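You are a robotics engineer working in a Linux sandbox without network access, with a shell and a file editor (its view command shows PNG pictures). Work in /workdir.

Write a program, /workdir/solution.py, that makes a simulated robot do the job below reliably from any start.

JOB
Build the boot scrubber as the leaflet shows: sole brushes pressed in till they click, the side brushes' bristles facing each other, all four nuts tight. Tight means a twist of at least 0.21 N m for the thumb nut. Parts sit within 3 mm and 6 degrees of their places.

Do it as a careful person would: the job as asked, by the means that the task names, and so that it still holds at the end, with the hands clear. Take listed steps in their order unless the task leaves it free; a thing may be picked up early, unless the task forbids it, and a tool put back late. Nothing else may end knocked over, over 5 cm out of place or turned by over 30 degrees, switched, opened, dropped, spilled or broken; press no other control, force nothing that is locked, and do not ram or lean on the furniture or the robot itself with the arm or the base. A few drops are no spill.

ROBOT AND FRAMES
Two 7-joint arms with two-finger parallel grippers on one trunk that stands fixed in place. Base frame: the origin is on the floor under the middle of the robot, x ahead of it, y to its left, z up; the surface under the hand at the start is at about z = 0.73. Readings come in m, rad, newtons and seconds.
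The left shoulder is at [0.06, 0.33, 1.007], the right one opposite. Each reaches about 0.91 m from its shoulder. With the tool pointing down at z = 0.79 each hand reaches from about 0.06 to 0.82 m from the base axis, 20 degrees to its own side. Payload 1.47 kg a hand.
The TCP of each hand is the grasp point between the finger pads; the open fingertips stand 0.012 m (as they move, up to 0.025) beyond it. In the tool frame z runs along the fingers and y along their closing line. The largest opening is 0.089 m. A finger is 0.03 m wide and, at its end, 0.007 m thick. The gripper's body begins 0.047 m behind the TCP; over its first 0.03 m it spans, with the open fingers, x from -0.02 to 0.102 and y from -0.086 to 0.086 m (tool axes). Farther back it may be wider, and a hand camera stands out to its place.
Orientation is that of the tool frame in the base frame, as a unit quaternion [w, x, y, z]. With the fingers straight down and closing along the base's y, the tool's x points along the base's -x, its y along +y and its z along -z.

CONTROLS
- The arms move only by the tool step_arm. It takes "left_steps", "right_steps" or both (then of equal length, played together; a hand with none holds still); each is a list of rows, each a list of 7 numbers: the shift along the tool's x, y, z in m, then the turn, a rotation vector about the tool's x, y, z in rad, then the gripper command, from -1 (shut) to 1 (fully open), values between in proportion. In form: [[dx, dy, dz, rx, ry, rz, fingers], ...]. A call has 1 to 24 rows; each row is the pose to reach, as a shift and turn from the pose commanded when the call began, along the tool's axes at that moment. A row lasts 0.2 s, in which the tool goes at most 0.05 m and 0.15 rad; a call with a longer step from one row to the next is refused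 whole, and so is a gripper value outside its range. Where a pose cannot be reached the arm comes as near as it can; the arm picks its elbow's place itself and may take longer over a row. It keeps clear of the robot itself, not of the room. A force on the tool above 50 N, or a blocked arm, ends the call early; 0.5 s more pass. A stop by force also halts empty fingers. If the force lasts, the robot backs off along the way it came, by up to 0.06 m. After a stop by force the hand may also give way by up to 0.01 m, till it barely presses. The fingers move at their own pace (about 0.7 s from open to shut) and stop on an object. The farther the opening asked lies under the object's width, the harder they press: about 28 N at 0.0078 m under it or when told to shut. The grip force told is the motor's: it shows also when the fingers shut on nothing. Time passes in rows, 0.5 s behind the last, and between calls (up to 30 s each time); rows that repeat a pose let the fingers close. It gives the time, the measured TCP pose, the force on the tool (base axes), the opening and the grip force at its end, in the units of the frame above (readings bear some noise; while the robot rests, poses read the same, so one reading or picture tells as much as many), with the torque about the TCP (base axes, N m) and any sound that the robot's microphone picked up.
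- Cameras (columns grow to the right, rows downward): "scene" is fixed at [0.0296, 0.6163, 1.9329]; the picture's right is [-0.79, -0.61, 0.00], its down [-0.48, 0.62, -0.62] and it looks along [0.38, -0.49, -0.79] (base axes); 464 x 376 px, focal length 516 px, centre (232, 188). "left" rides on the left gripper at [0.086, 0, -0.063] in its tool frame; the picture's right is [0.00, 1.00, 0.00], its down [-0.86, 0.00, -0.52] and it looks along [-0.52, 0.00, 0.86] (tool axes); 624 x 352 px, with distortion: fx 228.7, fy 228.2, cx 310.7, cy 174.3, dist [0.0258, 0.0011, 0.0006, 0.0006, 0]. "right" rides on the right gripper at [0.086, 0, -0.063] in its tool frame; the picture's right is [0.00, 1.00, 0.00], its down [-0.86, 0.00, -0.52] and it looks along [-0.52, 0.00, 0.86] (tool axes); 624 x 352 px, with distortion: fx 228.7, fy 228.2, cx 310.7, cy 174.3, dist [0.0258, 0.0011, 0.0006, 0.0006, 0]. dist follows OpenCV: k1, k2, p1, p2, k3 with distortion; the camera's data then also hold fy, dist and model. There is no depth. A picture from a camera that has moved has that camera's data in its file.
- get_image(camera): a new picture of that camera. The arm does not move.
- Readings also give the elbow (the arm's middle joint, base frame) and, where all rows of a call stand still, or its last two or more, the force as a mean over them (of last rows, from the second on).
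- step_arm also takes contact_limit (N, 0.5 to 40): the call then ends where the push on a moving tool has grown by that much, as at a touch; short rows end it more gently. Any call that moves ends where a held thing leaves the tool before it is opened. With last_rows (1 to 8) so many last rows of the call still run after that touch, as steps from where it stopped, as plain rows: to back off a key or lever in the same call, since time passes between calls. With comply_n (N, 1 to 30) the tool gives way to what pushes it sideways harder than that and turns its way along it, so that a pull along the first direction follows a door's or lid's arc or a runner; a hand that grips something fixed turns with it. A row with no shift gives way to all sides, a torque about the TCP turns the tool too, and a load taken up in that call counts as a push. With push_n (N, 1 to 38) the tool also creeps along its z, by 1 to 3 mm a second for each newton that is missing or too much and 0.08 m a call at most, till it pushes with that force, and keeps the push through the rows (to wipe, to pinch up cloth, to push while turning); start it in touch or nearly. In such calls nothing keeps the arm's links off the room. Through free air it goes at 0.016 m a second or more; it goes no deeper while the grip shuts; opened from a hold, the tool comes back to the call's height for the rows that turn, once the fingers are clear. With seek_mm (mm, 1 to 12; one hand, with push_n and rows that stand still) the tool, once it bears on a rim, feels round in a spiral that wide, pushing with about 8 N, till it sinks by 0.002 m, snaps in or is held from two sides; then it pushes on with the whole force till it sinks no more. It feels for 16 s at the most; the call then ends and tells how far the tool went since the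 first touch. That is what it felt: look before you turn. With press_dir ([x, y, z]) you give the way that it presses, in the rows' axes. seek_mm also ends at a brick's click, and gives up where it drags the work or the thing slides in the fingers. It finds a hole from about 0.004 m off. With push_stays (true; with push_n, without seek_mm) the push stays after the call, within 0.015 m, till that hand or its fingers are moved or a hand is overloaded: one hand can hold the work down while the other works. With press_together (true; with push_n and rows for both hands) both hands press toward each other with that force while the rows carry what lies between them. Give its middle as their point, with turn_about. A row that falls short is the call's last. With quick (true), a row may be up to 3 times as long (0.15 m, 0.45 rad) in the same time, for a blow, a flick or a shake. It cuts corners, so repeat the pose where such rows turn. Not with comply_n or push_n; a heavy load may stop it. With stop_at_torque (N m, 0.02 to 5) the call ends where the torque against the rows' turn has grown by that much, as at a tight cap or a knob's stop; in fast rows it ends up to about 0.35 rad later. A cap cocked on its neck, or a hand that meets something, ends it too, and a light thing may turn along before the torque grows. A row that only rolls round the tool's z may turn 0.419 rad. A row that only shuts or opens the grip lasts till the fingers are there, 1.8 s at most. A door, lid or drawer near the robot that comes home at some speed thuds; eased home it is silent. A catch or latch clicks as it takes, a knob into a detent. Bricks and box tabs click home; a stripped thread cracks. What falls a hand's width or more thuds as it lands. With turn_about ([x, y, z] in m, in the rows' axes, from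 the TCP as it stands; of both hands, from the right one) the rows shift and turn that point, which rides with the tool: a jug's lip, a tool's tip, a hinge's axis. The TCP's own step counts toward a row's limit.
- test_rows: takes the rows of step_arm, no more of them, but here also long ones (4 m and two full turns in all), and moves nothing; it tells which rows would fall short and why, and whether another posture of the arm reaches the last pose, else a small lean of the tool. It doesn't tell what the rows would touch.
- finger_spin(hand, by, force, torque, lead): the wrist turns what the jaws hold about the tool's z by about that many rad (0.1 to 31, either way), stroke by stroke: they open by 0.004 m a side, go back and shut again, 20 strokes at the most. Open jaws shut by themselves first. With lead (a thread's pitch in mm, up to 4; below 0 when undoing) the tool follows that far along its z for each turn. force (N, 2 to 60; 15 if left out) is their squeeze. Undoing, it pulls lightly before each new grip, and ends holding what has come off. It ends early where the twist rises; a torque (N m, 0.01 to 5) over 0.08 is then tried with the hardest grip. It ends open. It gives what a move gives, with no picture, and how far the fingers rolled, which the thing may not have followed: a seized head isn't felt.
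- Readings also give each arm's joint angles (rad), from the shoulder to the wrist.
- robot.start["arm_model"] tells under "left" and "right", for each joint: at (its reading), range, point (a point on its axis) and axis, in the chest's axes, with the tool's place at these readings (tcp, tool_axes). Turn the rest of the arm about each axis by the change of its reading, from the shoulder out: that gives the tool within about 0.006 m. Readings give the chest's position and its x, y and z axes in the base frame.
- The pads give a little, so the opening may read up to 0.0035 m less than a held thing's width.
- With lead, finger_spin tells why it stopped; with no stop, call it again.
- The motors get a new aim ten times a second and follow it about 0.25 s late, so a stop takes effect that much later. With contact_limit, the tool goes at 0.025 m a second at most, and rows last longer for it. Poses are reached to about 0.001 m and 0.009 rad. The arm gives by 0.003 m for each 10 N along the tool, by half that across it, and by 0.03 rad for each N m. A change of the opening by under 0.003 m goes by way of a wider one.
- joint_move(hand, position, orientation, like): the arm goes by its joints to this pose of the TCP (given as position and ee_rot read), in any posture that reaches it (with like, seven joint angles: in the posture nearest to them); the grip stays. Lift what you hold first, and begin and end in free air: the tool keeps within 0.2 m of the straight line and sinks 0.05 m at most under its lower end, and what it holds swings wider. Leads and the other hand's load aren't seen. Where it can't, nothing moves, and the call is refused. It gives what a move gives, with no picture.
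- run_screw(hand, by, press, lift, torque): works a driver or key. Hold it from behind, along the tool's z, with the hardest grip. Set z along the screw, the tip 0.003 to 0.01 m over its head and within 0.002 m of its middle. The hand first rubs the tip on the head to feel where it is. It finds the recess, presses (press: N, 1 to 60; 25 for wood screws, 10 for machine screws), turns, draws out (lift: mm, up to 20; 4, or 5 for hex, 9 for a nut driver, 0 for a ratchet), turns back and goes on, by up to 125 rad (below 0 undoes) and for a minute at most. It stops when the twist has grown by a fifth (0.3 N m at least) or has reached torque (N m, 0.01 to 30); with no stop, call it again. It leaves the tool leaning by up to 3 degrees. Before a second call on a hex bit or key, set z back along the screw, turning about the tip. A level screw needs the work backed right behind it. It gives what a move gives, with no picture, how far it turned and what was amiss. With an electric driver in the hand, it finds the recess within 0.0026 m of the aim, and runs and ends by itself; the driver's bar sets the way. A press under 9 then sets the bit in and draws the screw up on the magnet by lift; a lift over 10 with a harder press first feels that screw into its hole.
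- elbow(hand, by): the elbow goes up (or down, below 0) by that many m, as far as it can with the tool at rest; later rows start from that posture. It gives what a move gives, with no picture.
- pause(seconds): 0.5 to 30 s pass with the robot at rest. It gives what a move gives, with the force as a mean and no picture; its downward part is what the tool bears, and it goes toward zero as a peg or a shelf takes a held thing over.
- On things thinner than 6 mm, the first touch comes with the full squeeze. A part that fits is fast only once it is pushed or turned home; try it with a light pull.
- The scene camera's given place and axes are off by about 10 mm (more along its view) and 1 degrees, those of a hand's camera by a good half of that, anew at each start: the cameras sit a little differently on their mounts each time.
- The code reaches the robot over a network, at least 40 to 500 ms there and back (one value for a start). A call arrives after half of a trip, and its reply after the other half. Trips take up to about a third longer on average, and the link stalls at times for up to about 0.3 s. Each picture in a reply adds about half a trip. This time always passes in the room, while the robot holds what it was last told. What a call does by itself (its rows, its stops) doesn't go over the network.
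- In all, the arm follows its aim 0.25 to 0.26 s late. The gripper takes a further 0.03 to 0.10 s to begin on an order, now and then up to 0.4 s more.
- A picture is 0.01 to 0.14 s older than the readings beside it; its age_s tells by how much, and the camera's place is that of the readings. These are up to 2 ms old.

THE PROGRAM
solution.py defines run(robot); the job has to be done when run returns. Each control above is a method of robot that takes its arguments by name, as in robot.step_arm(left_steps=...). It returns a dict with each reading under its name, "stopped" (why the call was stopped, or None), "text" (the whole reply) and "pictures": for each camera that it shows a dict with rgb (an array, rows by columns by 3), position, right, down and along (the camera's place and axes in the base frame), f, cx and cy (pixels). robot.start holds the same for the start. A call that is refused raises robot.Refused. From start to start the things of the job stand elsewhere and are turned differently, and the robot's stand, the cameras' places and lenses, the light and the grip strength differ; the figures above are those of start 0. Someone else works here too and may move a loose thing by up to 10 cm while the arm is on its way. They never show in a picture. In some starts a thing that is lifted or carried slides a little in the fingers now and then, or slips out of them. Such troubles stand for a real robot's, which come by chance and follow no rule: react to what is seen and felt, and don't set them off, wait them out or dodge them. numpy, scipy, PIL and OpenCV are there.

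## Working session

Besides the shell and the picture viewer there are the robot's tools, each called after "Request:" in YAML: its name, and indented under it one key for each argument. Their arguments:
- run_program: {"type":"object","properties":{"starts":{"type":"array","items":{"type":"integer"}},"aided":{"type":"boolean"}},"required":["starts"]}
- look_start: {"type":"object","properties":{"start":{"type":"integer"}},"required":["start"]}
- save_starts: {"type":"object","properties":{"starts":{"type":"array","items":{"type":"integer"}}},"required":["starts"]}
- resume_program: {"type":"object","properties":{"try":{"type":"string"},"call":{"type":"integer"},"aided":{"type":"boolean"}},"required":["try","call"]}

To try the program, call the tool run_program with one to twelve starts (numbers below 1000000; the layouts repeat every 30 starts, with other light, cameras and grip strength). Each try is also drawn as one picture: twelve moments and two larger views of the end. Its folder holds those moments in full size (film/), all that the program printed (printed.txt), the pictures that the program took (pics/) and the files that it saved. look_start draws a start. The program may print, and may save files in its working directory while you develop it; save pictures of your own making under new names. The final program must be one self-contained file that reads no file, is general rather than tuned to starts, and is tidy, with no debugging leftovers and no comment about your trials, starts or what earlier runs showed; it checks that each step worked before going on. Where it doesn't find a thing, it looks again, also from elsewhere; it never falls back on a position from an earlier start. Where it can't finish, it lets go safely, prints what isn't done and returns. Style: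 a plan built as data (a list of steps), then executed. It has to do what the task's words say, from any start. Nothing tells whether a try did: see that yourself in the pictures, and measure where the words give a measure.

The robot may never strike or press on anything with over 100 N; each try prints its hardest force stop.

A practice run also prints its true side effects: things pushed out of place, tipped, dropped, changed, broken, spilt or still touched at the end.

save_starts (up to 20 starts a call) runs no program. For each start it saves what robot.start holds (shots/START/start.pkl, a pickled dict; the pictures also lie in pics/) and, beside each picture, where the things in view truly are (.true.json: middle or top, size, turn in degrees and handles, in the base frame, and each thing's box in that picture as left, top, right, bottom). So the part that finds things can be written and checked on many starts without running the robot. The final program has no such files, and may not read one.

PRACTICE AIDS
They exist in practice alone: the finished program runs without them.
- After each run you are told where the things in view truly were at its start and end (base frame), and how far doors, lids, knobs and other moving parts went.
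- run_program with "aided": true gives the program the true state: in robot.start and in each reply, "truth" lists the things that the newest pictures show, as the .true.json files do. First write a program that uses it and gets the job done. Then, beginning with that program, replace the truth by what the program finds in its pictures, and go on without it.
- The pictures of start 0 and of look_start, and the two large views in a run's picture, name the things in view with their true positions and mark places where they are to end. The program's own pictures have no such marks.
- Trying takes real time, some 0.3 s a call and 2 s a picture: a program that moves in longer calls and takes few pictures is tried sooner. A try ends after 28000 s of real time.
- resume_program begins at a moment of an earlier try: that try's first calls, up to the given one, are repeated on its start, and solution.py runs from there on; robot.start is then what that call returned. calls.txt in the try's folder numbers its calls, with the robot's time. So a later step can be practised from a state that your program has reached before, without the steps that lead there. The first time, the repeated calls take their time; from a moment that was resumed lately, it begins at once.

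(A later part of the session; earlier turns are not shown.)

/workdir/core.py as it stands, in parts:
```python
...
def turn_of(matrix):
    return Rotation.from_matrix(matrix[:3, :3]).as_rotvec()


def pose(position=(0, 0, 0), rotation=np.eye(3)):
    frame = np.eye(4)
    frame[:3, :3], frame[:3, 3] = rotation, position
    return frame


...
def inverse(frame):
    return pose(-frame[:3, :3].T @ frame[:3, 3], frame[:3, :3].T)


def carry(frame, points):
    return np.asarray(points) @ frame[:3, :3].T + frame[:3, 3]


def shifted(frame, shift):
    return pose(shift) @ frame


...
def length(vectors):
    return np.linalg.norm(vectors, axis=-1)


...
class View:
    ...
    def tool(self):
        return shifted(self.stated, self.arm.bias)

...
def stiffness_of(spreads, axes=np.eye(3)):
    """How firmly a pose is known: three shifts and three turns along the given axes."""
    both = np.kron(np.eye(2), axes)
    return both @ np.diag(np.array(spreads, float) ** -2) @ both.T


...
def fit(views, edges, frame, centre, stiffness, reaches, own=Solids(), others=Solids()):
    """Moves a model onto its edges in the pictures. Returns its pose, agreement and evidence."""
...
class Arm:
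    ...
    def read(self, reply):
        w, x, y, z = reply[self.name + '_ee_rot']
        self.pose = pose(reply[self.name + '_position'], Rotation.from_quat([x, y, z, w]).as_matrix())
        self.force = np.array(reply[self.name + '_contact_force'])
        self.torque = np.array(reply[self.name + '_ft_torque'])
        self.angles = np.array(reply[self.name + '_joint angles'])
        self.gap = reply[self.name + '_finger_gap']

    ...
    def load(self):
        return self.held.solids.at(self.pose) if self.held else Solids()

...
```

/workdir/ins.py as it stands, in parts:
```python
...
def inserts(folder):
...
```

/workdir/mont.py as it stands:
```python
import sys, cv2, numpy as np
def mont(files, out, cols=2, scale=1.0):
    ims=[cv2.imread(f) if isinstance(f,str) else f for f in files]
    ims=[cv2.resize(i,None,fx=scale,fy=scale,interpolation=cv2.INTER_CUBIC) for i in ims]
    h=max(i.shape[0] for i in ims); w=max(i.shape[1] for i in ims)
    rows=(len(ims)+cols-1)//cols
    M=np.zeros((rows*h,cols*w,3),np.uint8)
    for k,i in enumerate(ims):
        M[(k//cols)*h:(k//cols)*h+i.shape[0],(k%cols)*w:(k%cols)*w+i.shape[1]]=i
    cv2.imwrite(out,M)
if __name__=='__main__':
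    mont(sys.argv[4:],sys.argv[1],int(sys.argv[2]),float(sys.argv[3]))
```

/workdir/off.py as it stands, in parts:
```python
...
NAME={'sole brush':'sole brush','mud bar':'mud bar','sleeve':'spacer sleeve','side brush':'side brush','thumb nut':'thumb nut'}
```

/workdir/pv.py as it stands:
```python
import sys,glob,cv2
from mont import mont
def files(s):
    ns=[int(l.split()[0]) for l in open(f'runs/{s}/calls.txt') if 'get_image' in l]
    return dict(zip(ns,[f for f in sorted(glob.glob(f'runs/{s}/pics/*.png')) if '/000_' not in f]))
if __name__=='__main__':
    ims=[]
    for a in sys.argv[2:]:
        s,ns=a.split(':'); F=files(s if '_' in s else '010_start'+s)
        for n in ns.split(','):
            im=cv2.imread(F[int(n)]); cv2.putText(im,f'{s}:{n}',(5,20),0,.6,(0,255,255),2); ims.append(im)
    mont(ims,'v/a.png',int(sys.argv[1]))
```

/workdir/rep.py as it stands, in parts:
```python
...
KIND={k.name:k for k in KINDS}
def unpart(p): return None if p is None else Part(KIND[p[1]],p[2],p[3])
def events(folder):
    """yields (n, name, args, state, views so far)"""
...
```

```bash
cd /workdir; python dump.py 011_start18 58 70 | cut -c1-170; python dump.py 011_start21 283 299 | cut -c1-170;  python dump.py 011_start11 164 177 | cut -c1-250; python pv.py 2 011_start18:61,69 011_start21:284,292
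```

```text
58 joint l 131.6 [599.6 156.6 906.8] F [-0.2  0.2  0.2] g42.0  
59 step_ l 133.4 [599.8 157.1 839.7] F [-0.5 -0.3 -0.5] g59.8  
60 pic left
61 step_ l 135.6 [599.5 160.4 805.4] F [ 0.7 -0.4  0. ] g59.8 {'contact_limit': 6} 
62 step_ l 138.0 [599.8 169.2 769.4] F [-1.2  0.1  0.5] g59.8 {'contact_limit': 6} 
63 step_ l 139.7 [599.8 169.5 769.2] F [-0.1  0.1  0.6] g35.8  
64 step_ l 142.0 [599.2 168.6 909.3] F [-0.5  0.2 -0.7] g35.8  
    <take  
    >insert  
65 joint l 143.3 [598.8 169.1 968.3] F [ 0.6 -0.5 -0.4] g35.8  
66 joint l 147.2 [452.1 -98.6 907.8] F [-0.1  0.2 -0.1] g35.8  
67 step_ l 148.6 [ 452.9 -100.3  816.4] F [ 0.  -0.6  1. ] g35.6  
68 step_ l 149.7 [ 452.6 -100.   816.4] F [-0.8 -1.3  0.3] g35.6 {'contact_limit': 3} stopped in row 2 (left hand): TOUCH
    >regard  
69 pic left
    <regard  held [ 2.   0.  27.6] 0.00
70 step_ l 151.1 [452.7 -99.8 816.5] F [ 0.3 -2.   0.3] g35.6 {'contact_limit': 3} stopped in row 3 (left hand): TOUCH
    >lower  
283 step_ r 740.4 [ 394.9 -283.3  841.5] F [-0.4  0.1 -0.2] g53.6  
284 pic right
285 step_ r 743.0 [ 396.1 -284.5  805.3] F [1.2 0.5 0.7] g53.6 {'contact_limit': 6} 
286 step_ r 745.5 [ 397.7 -283.4  770.6] F [-0.5  0.  -0.2] g53.6 {'contact_limit': 6} 
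287 step_ r 747.3 [ 397.4 -283.4  770.5] F [ 0.6  0.5 -0.3] g28.1  
288 step_ r 749.7 [ 396.4 -282.   910.1] F [-0.5  0.3  0.5] g28.1  
    <take  
    >insert  
289 joint r 754.0 [399.7  85.2 909.1] F [-0.1  1.7  0.6] g27.7  
290 step_ r 754.8 [399.8  84.8 909.1] F [-0.1 -0.4  0. ] g27.7  
291 step_ r 756.8 [399.8  86.2 891.6] F [-0.9  0.  -0.8] g27.7 {'contact_limit': 3} 
    >regard  
292 pic right
    <regard  held [ 5.2  0.  28.5] 0.22
293 step_ r 758.8 [402.1  81.6 886.1] F [ 0.2 -0.5  0.9] g27.7 {'contact_limit': 3} 
    >lower  
294 step_ r 760.2 [403.1  81.2 880.5] F [ 0.5  0.7 -1.1] g27.7 {'contact_limit': 3} 
295 step_ r 761.9 [402.6  80.6 875.7] F [-0.2 -0.5 -1.3] g27.7 {'contact_limit': 2.5} 
    <lower True 
296 step_ r 763.0 [402.7  80.6 875.8] F [-1.7  0.4  0.5] g35.7  
    <insert  
    >tighten  
297 pic right
    >on_seat  
    <on_seat None 
    !tighten the thumb nut is not on its stud 
    >take_stock  
298 step_ r 765.0 [403.4  80.  905.9] F [ 0.2  0.4 -0.1] g35.7  
    >survey  
    >tour  
299 step_ l 766.3 [ 300.4  360.1 1220.3] F [ 0.7  0.3 -0.3] g88.8  
164 pic left
    <regard  held [-9.7  0.  56.1] 0.61
165 step_ l 393.2 [402.1  33.8 913.2] F [-0.1  0.8 -0.7] g19.2 {'contact_limit': 3} 
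    >lower  
166 step_ l 394.6 [402.5  33.7 910.6] F [ 0.5  0.  -0.1] g19.2 {'contact_limit': 3} 
167 step_ l 396.9 [402.9  33.3 903.6] F [ 0.6  0.3 -0.5] g19.2 {'contact_limit': 2.5} 
168 step_ l 398.6 [403.5  32.8 893.6] F [ 0.4 -0.7 -0.1] g18.4 {'contact_limit': 4} stopped in row 4 (left hand): TOUCH
169 step_ l 399.9 [403.6  32.8 893.5] F [0.1 0.3 0.2] g18.4 {'contact_limit': 4} stopped in row 2 (left hand): TOUCH
170 step_ l 402.2 [403.2  33.6 913.4] F [-0.7  0.3 -0.4] g18.4  
    <lower False 
    >lower  
171 step_ l 403.6 [402.2  33.5 909.4] F [-0.5 -0.3 -0.3] g18.4 {'contact_limit': 3} 
172 step_ l 406.0 [402.1  32.4 904.6] F [ 1.2  0.2 -0.9] g18.4 {'contact_limit': 2.5} stopped in row 6 (left hand): TOUCH
173 step_ l 407.8 [402.2  32.8 893.6] F [ 0.5 -1.1  0.9] g18.4 {'contact_limit': 4} stopped in row 5 (left hand): TOUCH
174 step_ l 409.1 [402.2  32.8 893.6] F [-0.1  0.   0.1] g18.4 {'contact_limit': 4} stopped in row 2 (left hand): TOUCH
175 step_ l 411.3 [402.1  33.3 913.3] F [ 0.   0.4 -0.5] g18.4  
    <lower False 
    !insert the sleeve does not go in 
    >take_stock  
176 step_ l 412.8 [403.5  33.4 936. ] F [ 0.7 -0.8  0.1] g18.4  
    >set_aside  
177 joint l 420.6 [293.4  63.4 937.3] F [ 0.8 -0.9  0.6] g18.4  Traceback (most recent call last):
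  File "/workdir/pv.py", line 11, in <module>
    im=cv2.imread(F[int(n)]); cv2.putText(im,f'{s}:{n}',(5,20),0,.6,(0,255,255),2); ims.append(im)
                  ~^^^^^^^^
KeyError: 61
```

View /workdir/v/a.png

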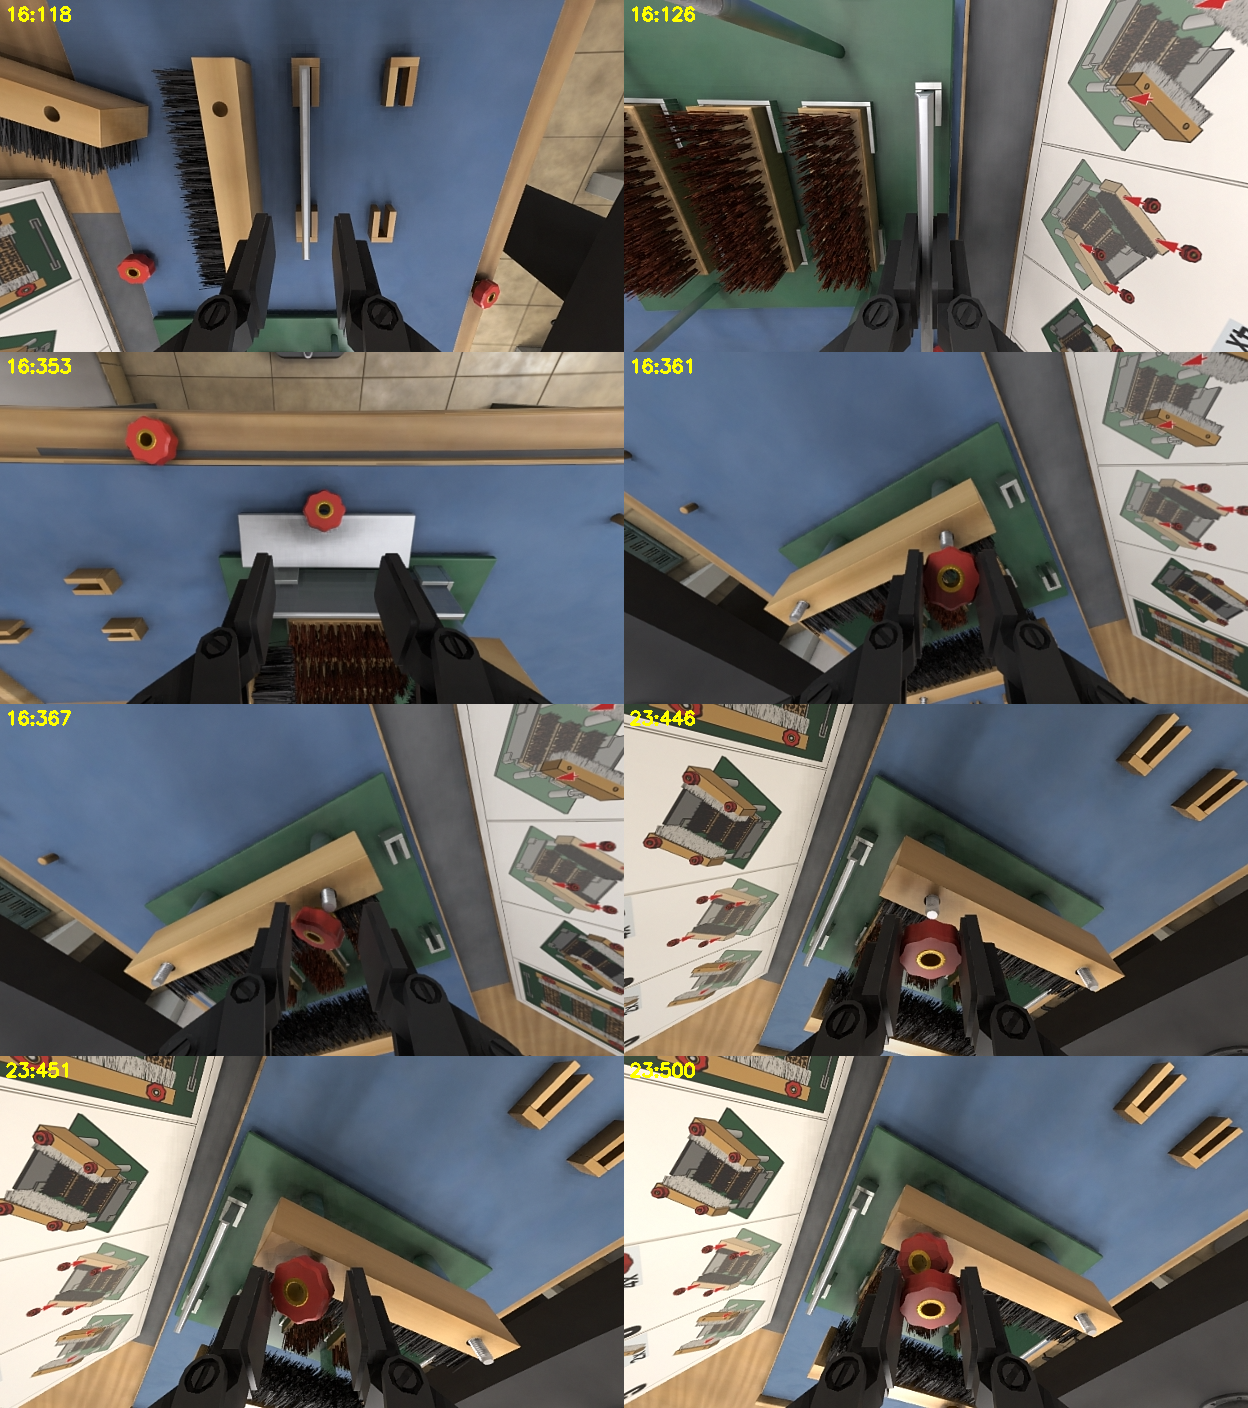

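```bash
cd /workdir; cat > pv.py <<'E'
import sys,glob,cv2,pickle,functools
from mont import mont
@functools.cache
def pics(s):
    n=0; out={}
    for name,kw,rep,t in pickle.load(open(f'runs/{s}/rec.pkl','rb')):
        if name not in('note','start'): n+=1
        if name=='get_image': out[n]=list(rep['pictures'].values())[0]['rgb']
    return out
if __name__=='__main__':
    ims=[]
    for a in sys.argv[3:]:
        s,ns=a.split(':'); F=pics(s.replace('_','_start'))
        for n in ns.split(','):
            k=min(k for k in F if k>=int(n)); im=cv2.imdecode(F[k],1)[...,::-1].copy(); cv2.putText(im,f'{s}:{k}',(5,20),0,.6,(0,255,255),2); ims.append(im)
    mont(ims,'v/a.png',int(sys.argv[1]),float(sys.argv[2]))
E
python pv.py 2 0.8 011_18:60,69 011_21:284,292
cat > stalls.py <<'E'
from rep import *
import sys,collections
out=collections.defaultdict(list)
for f in sorted(glob.glob(f'runs/{sys.argv[1]}_*')):
    log=pickle.load(open(f'{f}/rec.pkl','rb')); n=0; cur=None
    for name,kw,rep,t in log:
        if name=='note':
            k=kw[0]; st=kw[2]
            if k=='>lower': arm=kw[1][0]; held=unpart(st['arms'][arm=='right']['held']); goal=kw[1][2]; rim=kw[1][3]; cur=[]; n0=n
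            if k in('<lower','!lower'):
                out[held.kind.name].append((f[14:],n0,' '.join(cur),kw[1])); cur=None
            continue
        if name!='start': n+=1
        if cur is not None and 'left_position' in rep:
            w,x,y,z=rep[arm+'_ee_rot']; T=pose(rep[arm+'_position'],Rotation.from_quat([x,y,z,w]).as_matrix())@held.pose
            if rep['stopped'] or 'push_n' in kw: cur.append(('S' if 'seek_mm' in kw else 'P' if 'push_n' in kw else '')+'%.1f'%((T[2,3]-goal[2,3]-rim)*1e3))
for k in sys.argv[2:]:
    k=[x for x in out if x.startswith(k)][0]
    print(k); print('  ',' | '.join(f'{a}:{b} {c}{"" if d is True else " X"}' for a,b,c,d in out[k]))
E
python stalls.py 011 sl si mu th
```

```text
sleeve
   11:143 -1.3 X | 11:146 -1.0 S-81.3 -99.5 | 11:165 -14.1 -14.2 X | 11:170 -3.1 -14.1 -14.1 X | 11:217  | 11:236 -99.0 | 11:254 -99.2 | 13:188  | 13:207 -13.8 -13.8 X | 13:212 -98.7 | 13:230 -14.6 -15.1 X | 13:235 -99.3 | 13:254 -13.8 -13.8 X | 13:259 -99.1 | 14:143 -99.2 | 14:161 -99.2 | 14:179 -14.3 -15.0 X | 14:184  | 14:203 -15.3 -15.2 X | 14:208 -99.9 | 15:179 -0.5 S-80.4 -98.8 | 15:229  | 15:248 -14.6 | 16:207 -14.1 -14.1 X | 16:212 -98.9 | 16:261 -99.2 | 16:279 -99.4 | 19:171  | 19:190 -0.4 S-80.1 -92.4 -98.8 | 19:211 -14.3 -14.3 X | 19:216  | 19:235 -14.3 -14.4 X | 19:240 -14.6 -99.3 | 21:145 -14.4 | 21:164  | 21:182  | 21:200 0.0 S-79.7 -99.1 | 23:237 -0.3 S-80.4 -99.7 | 23:256 -99.4 | 23:274 -13.8 -15.0 X | 23:279 -4.7 -14.2 -14.3 X | 23:326 -99.4 | 23:345 -99.3 | 25:144  | 25:163 -99.2 | 25:181 -15.2 | 25:201 -98.7 | 28:199 -15.4 -99.8 | 28:218 -14.0 | 28:238 -99.1 | 28:257 0.3 S-79.9 -98.9 | 6:182 -14.5 -14.6 X | 6:187 -99.5 | 6:206 -14.6 -99.3 | 6:225 -99.1 | 6:244 -14.8 -99.2
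side brush
   11:274 -53.8 | 11:293 -0.4 X | 11:296 -13.6 -14.0 X | 11:301 -1.6 -14.2 -14.2 X | 11:306 -54.2 | 14:226 -1.0 X | 14:229 -54.0 | 14:247 -14.4 -15.5 X | 14:252 -54.4 | 21:220 3.0 X | 21:222 -1.8 -8.7 -8.9 X | 21:227 -49.0 -49.0 | 21:246  | 23:364 -14.5 -14.5 X | 23:369 -14.5 -54.8 | 23:388 -14.5 -14.6 X | 23:393 -1.1 X | 23:396 -14.6 -14.7 X | 23:401 -1.5 -14.3 -14.6 X | 23:406 -15.8 -17.1 X | 23:411 -32.1 -52.5 -52.2 | 25:221  | 25:239 -54.0 | 28:277 -54.1 | 28:297 -54.0 | 6:264 -53.6 | 6:282 -54.1
mud bar
   11:106 -20.1 | 11:124 -1.8 -20.3 | 13:137 -16.4 -16.4 | 14:106 -20.1 | 14:124 -19.9 | 15:139 -1.0 X | 15:142 -2.3 -20.0 | 15:160 -19.6 | 16:167 -1.8 -20.1 | 16:185 -1.0 X | 16:188 -1.7 -19.4 | 19:135 -19.9 | 19:153 -19.9 | 21:108 -1.7 -20.3 | 21:126 -20.3 | 23:200  | 23:218 -19.8 | 25:106 -1.7 -20.0 | 25:124 -1.7 | 28:162 -19.9 | 28:180 -20.1 | 6:139 -1.5 X | 6:142  | 6:160 -1.5 X | 6:163 
thumb nut
   11:324  | 11:351  | 11:368 -0.9 S-7.9 | 11:386  | 14:271  | 14:297 -1.1 S-7.7 | 14:316 -0.6 S-8.5 | 14:334 -0.8 S-6.6 | 21:265 -0.1 S-6.5 | 21:293  | 21:334 -1.8 | 21:365 -2.1 | 23:463  | 23:490  | 23:520 -1.2 S-7.4 | 25:258  | 25:285  | 25:376 -1.0 S-9.2 | 25:408  | 28:315  | 28:342 -0.8 S-8.5 | 28:361 -1.5 | 28:405 -1.0 S-7.2 | 6:332  | 6:359 0.0 S-6.8 | 6:391 0.0 S-6.6
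```

View /workdir/v/a.png

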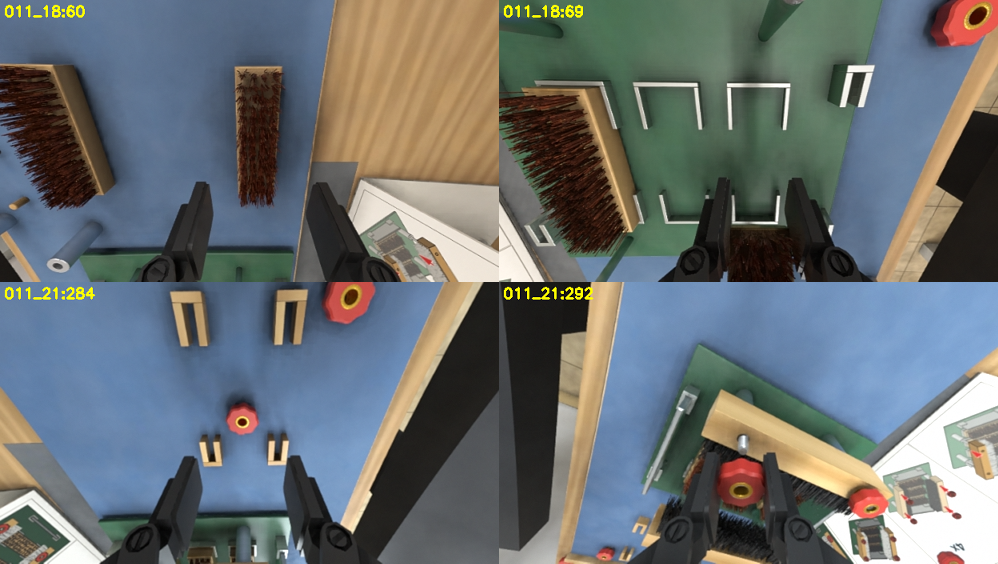

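```bash
cd /workdir; cat > mk_hand.py <<'E'
# caches the in-hand views with their truth
from rep import *
from ins import inserts
import sys
out=[]
for f in sorted(glob.glob(f'runs/{sys.argv[1]}_*')):
    ev,views,arms=events(f); byn={v.n:v for v in views}
    for c in inserts(f):
        if 'held' not in c: continue
        v=byn[c['rn']]; kind=c['held'].kind; e0=carry(c['tool'],c['first'].middle)
        T=[t for t in c['truth'] if t['name']==NAME[kind.name]]
        t=min(T,key=lambda t:length(e0-t['centre'])); v.truth=None
        a=v.arm; a.robot=None
        out.append((f[14:]+':'+str(c['rn']),kind.name,v,c['first'].pose,np.array(t['centre']),t['tilt']))
pickle.dump(out,open(f'/tmp/hand{sys.argv[1]}.pkl','wb')); print(len(out))
E
python mk_hand.py 011
cat > t_hand.py <<'E'
from rep import *
import sys
np.set_printoptions(precision=1)
D=pickle.load(open('/tmp/hand011.pkl','rb'))
def est(v,kind,first):
    best=None
    for dz in (0,-.005,.005):
        st=v.tool@shifted(first,dz*Z)
        fr,sc,ev=fit([v],kind.close_edges,st,kind.middle,stiffness_of([.003,.0004,.004,.003,.02,.004],v.tool[:3,:3]),(.003,.002,.0015,.001,.001),kind.solids)
        if not best or sc>best[1]+.03: best=fr,sc,ev
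    return best
if __name__=='__main__':
  for kn in sys.argv[1:]:
    rows=[]
    for tag,k,v,first,c,tilt in D:
        if not k.startswith(kn): continue
        kind=KIND[k]; fr,sc,ev=est(v,kind,first); R=v.tool[:3,:3]
        d0=(c-carry(v.tool@first,kind.middle))@R*1e3; e=(carry(fr,kind.middle)-carry(v.tool@first,kind.middle))@R*1e3
        p=np.degrees(turn_of((inverse(v.tool)@fr)@inverse(first))[1])
        if abs(d0[2])>2.5 or abs(e[2])>2.5 or sc<.4: print('  ',tag,'true',d0,'est',e,'pitch %.1f/%d sc %.2f'%(p,tilt,sc))
        else: rows.append(np.r_[d0,e,e-d0,p,sc*10])
    rows=np.array(rows); print(kn,len(rows),'mean',rows.mean(0),'\n      sd',rows.std(0))
E
python t_hand.py so mu sl si th
```

```text
141
   11:50 true [-1.1  0.4  0.1] est [-1.1 -0.1 -2.6] pitch -0.4/0 sc 0.66
   11:68 true [-0.6 -0.2  0.4] est [-0.5 -0.2 -2.6] pitch -0.6/0 sc 0.68
   13:99 true [-1.7 -0.2  4.6] est [-0.9  0.1  2.8] pitch 0.2/1 sc 0.54
   16:99 true [-1.1 -0.2  4.5] est [-1.7 -0.1  5.2] pitch 0.1/1 sc 0.60
   18:69 true [-53.   -0.6 -47.7] est [-0.1  0.1  0.8] pitch 0.1/43 sc 0.01
   23:50 true [-0.5  0.6  0.1] est [-0.8  0.  -2.7] pitch -0.5/0 sc 0.62
   23:68 true [-1.7  0.1  4.1] est [-1.9 -0.4  2.4] pitch -0.5/1 sc 0.60
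   25:50 true [-1.3 -0.4  0.1] est [-0.5 -0.2 -2.6] pitch -0.2/0 sc 0.65
   28:50 true [-2.6  0.6  0.6] est [-1.9 -0.3 -2.9] pitch -0.2/0 sc 0.67
   28:70 true [-3.5 -0.2 -0.4] est [-1.9  0.  -5.5] pitch -0.6/0 sc 0.62
   6:50 true [-0.7 -0.5  0.6] est [-0.6 -0.1 -2.8] pitch -0.6/0 sc 0.58
   6:100 true [-0.6 -0.2  3.8] est [-0.3 -0.2  2.7] pitch 0.1/1 sc 0.69
so 24 mean [-1.   0.   0.3 -0.3 -0.1 -1.1  0.8 -0.2 -1.4  0.3  6.4] 
      sd [0.8 0.3 0.5 0.5 0.2 0.9 0.4 0.3 0.9 0.3 0.7]
   13:136 true [-1.3 -0.2  4.1] est [-0.4  0.2  1. ] pitch -0.1/0 sc 0.83
   15:138 true [-1.  -0.2 -0.2] est [ 0.  -0.3 -3.1] pitch -0.1/0 sc 0.67
   16:166 true [-0.9 -0.6  0. ] est [-0.1  0.2 -2.6] pitch -0.1/0 sc 0.69
   19:152 true [-0.5 -0.2  0.1] est [-0.7  0.3 -2.9] pitch -0.2/0 sc 0.62
   25:123 true [-1.4 -0.3  0.2] est [-2.5  0.7  7.7] pitch -0.1/1 sc 0.56
   6:159 true [-0.5  0.1 -0.3] est [-3.  -0.4  9. ] pitch -0.1/0 sc 0.65
mu 15 mean [-0.2  0.  -0.1  0.1  0.  -1.2  0.3  0.  -1.1  0.   6.8] 
      sd [0.7 0.3 0.3 1.  0.2 0.6 0.6 0.3 0.6 0.1 1.1]
   25:162 true [-0.4 -0.4 -0.3] est [ 2.8 -0.1 -3.2] pitch -0.2/0 sc 0.78
sl 43 mean [-0.7 -0.  -0.2  0.9 -0.1 -1.2  1.5 -0.  -1.  -0.1  6.7] 
      sd [0.7 0.3 0.4 0.7 0.2 0.4 0.6 0.4 0.5 0.1 0.5]
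   21:219 true [-0.3  0.2  5.3] est [-0.3 -0.   5.6] pitch -0.3/0 sc 0.72
si 13 mean [-0.3  0.  -0.3 -0.1 -0.   0.2  0.2 -0.1  0.5 -0.1  7.1] 
      sd [0.3 0.2 0.4 0.3 0.3 0.4 0.3 0.3 0.5 0.3 0.8]
   14:315 true [ 0.1  0.1 -1. ] est [-0.8 -0.  -1. ] pitch 0.2/2 sc 0.39
   21:292 true [ 0.8 -0.1 -5.8] est [ 1.9  0.1 -6.5] pitch -0.2/1 sc 0.63
th 24 mean [-0.4 -0.1 -0.3 -0.8  0.  -0.1 -0.4  0.1  0.2  0.1  5.7] 
      sd [0.6 0.4 0.5 0.9 0.2 0.9 0.8 0.4 0.9 0.2 0.8]
```

```bash
cd /workdir; python stalls.py 011 so; python - <<'E'
import pickle,glob,re,collections
C=collections.Counter()
for f in sorted(glob.glob('runs/011_*/rec.pkl')):
    for name,kw,rep,t in pickle.load(open(f,'rb')):
        if name=='note':
            if kw[0]=='>lower': k=kw[1][1]
            continue
        if 'seek_mm' in kw or name=='finger_spin':
            ex=' | '.join(l for l in rep['text'].split('\n') if not l.startswith(('clock','left_','right_','chest')) and 'joints allow' not in l)
            C[k[:3],name[:4],re.sub(r'-?\d+\.?\d*','#',ex)[:330]]+=1
for k,v in C.items(): print(v,k)
print(pickle.load(open(f,'rb'))[0][2]['arm_model']['left']['range'])
E
python dump.py 011_start28 70 80 | cut -c1-260
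```

```text
sole brush
   11:51 -1.7 P-8.2 | 11:69 -2.0 P-7.6 | 11:87 -1.7 P-7.7 | 13:51 P-7.7 | 13:100 -1.9 P-3.5 | 13:118 P-7.9 | 14:51 P-7.7 | 14:69 -1.5 P-7.6 | 14:87 P-8.0 | 15:51 -1.6 P-7.7 | 15:100 -0.4 S-7.4 P-7.4 | 15:120 -1.5 P-8.5 | 16:51 1.7 S-6.1 P-6.3 | 16:100 -1.7 P-3.7 | 16:148 P-8.0 | 18:51 -1.6 P-7.9 | 18:70 28.9 S-10.5 P-10.6 P-11.1 X | 18:75 -10.3 P-10.6 P-10.7 X | 19:51 -1.0 S-7.9 P-8.9 | 19:98 -1.3 P-7.7 | 19:116 P-7.9 | 21:51 -1.1 S-7.8 P-7.9 | 21:70 P-7.7 | 21:88 -0.9 S-7.9 P-8.0 | 23:51 P-8.8 | 23:69 4.6 S-5.0 P-7.1 | 23:181 -2.0 P-8.0 | 25:51 P-7.8 | 25:69 -1.8 P-8.4 | 25:87 -3.0 P-8.5 | 28:51 -0.7 S-8.0 P-8.2 | 28:71 -1.4 P-2.8 P-10.2 X | 28:76 P-10.8 P-10.9 X | 28:124 P-8.5 | 28:142 -1.0 S-8.0 P-8.7 | 6:51 -3.1 P-8.1 | 6:101 0.8 S-4.4 P-4.6 | 6:120 P-8.4
6 ('sle', 'step', 'the left tool went since the first touch: [#, #, #]')
14 ('thu', 'fing', 'fingers rolled: # | strokes: #')
7 ('thu', 'fing', 'fingers rolled: # | strokes: # | stopped: the twist at the wrist rose to the torque asked for')
5 ('thu', 'step', 'the right tool went since the first touch: [#, #, #] | stopped in row # (right hand): it sank and bears again, or is held from two sides; the commanded pose is now the measured one')
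5 ('thu', 'step', 'the left tool went since the first touch: [#, #, #] | stopped in row # (left hand): it sank and bears again, or is held from two sides; the commanded pose is now the measured one')
1 ('sol', 'step', 'the right tool went since the first touch: [#, #, #] | heard: snap | stopped in row # (right hand): it sank and bears again, or is held from two sides; the commanded pose is now the measured one')
8 ('sol', 'step', 'the left tool went since the first touch: [#, #, #] | heard: snap | stopped in row # (left hand): it sank and bears again, or is held from two sides; the commanded pose is now the measured one')
1 ('sol', 'step', 'the left tool went since the first touch: [#, #, #] | stopped in row # (left hand): it sank and bears again, or is held from two sides; the commanded pose is now the measured one')
1 ('thu', 'step', 'the right tool went since the first touch: [#, #, #]')
[[-3.05433, 3.05433], [-2.02458, 2.05949], [-3.05433, 3.05433], [-0.05236, 3.15905], [-3.05433, 3.05433], [-1.65806, 3.10669], [-3.05433, 3.05433]]
70 pic left
    <regard  held [ 1.4  0.  29.5] 0.54
71 step_ l 155.7 [452.9 -49.2 795.1] F [-0.7  0.5 -1. ] g35.8 {'contact_limit': 3} 
    >lower  
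72 step_ l 156.9 [452.9 -49.2 791.2] F [ 1.  -0.5 -0.7] g35.8 {'contact_limit': 3} 
73 step_ l 158.7 [454.1 -48.9 787.6] F [-0.4  0.7 -0.4] g35.8 {'contact_limit': 2.5} stopped in row 6 (left hand): TOUCH
74 step_ l 159.9 [453.9 -49.2 786.2] F [-7.4  7.  17.8] g35.8 {'push_n': 20} 
75 step_ l 161.1 [454.  -51.  778.7] F [-5.9  5.5 18.1] g35.8 {'push_n': 28} 
76 step_ l 162.9 [453.  -49.3 783.7] F [ 0.3 -0.7 -0.2] g35.8  
    <lower False 
    >lower  
77 step_ l 163.7 [454.2 -48.8 783.1] F [ 0.  -0.5 -1.2] g35.8 {'contact_limit': 3} 
78 step_ l 164.9 [454.2 -48.8 785.6] F [0.6 0.2 0. ] g35.8 {'contact_limit': 2.5} 
79 step_ l 166.1 [453.7 -49.4 778.2] F [-6.8  3.8 16.4] g35.8 {'push_n': 20} 
80 step_ l 167.3 [453.7 -49.5 778.1] F [-12.2   8.3  28. ] g35.8 {'push_n': 28} 
```

```bash
cd /workdir; cat > t1.py <<'E'
from rep import *
np.set_printoptions(precision=2)
for s in (28,11,23):
    ev,views,arms=events(f'runs/011_start{s}')
    for a in arms:
        V=[v for v in views if v.arm is a and v.n>0]
        O=np.array([v.offset for v in V])*1e3; R=np.array([v.stated[:3,:3] for v in V])
        A=np.concatenate([np.c_[np.eye(3),r] for r in R]); x=np.linalg.lstsq(A,O.ravel(),rcond=None)[0]
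        Q=np.array([turn_of(v.read[:3,:3]@v.stated[:3,:3].T) for v in V])*1e3; q=np.linalg.lstsq(A,Q.ravel(),rcond=None)[0]
        print(s,a.name,len(V),'bias',a.bias*1e3,'sd',O.std(0),'base|tool',x,'res',(O.ravel()-A@x).std().round(2),'rot mrad',q,(Q.ravel()-A@q).std().round(2))
E
python t1.py
```

```text
28 left 41 bias [-0.38  1.24  0.64] sd [0.78 1.53 0.29] base|tool [-0.52  1.09 -0.15 -1.62  0.02 -0.96] res 0.2 rot mrad [ 0.4  -0.04 -0.59  0.37 -0.62 -0.88] 1.02
28 right 39 bias [ 0.79  0.04 -0.03] sd [0.23 0.22 0.17] base|tool [ 0.76  0.05 -0.13 -0.22  0.04 -0.06] res 0.16 rot mrad [ 0.55 -0.06  0.4  -0.17 -0.47  0.12] 0.84
11 left 43 bias [-0.48 -0.91 -0.04] sd [0.26 0.32 0.26] base|tool [-0.64 -0.93 -0.53 -0.19  0.13 -0.53] res 0.22 rot mrad [-1.61 -0.43  3.   -0.34 -0.36  1.8 ] 0.9
11 right 35 bias [-0.38  0.43 -0.04] sd [0.24 0.29 0.19] base|tool [-0.34  0.39 -0.26 -0.24  0.05 -0.13] res 0.19 rot mrad [-1.27 -0.25  1.19 -0.32 -0.63  0.12] 1.18
23 left 89 bias [-0.1  -1.06 -0.1 ] sd [0.3  0.37 0.22] base|tool [-0.07 -0.83 -0.27 -0.25 -0.06 -0.26] res 0.25 rot mrad [ 0.12  0.37 -0.13 -0.14 -0.49  0.63] 1.3
23 right 81 bias [-0.54  0.27 -0.22] sd [0.29 0.34 0.28] base|tool [-0.58  0.21  0.02 -0.28 -0.09  0.06] res 0.26 rot mrad [ 0.2   0.26 -1.9   0.23 -0.46 -0.96] 1.35
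```

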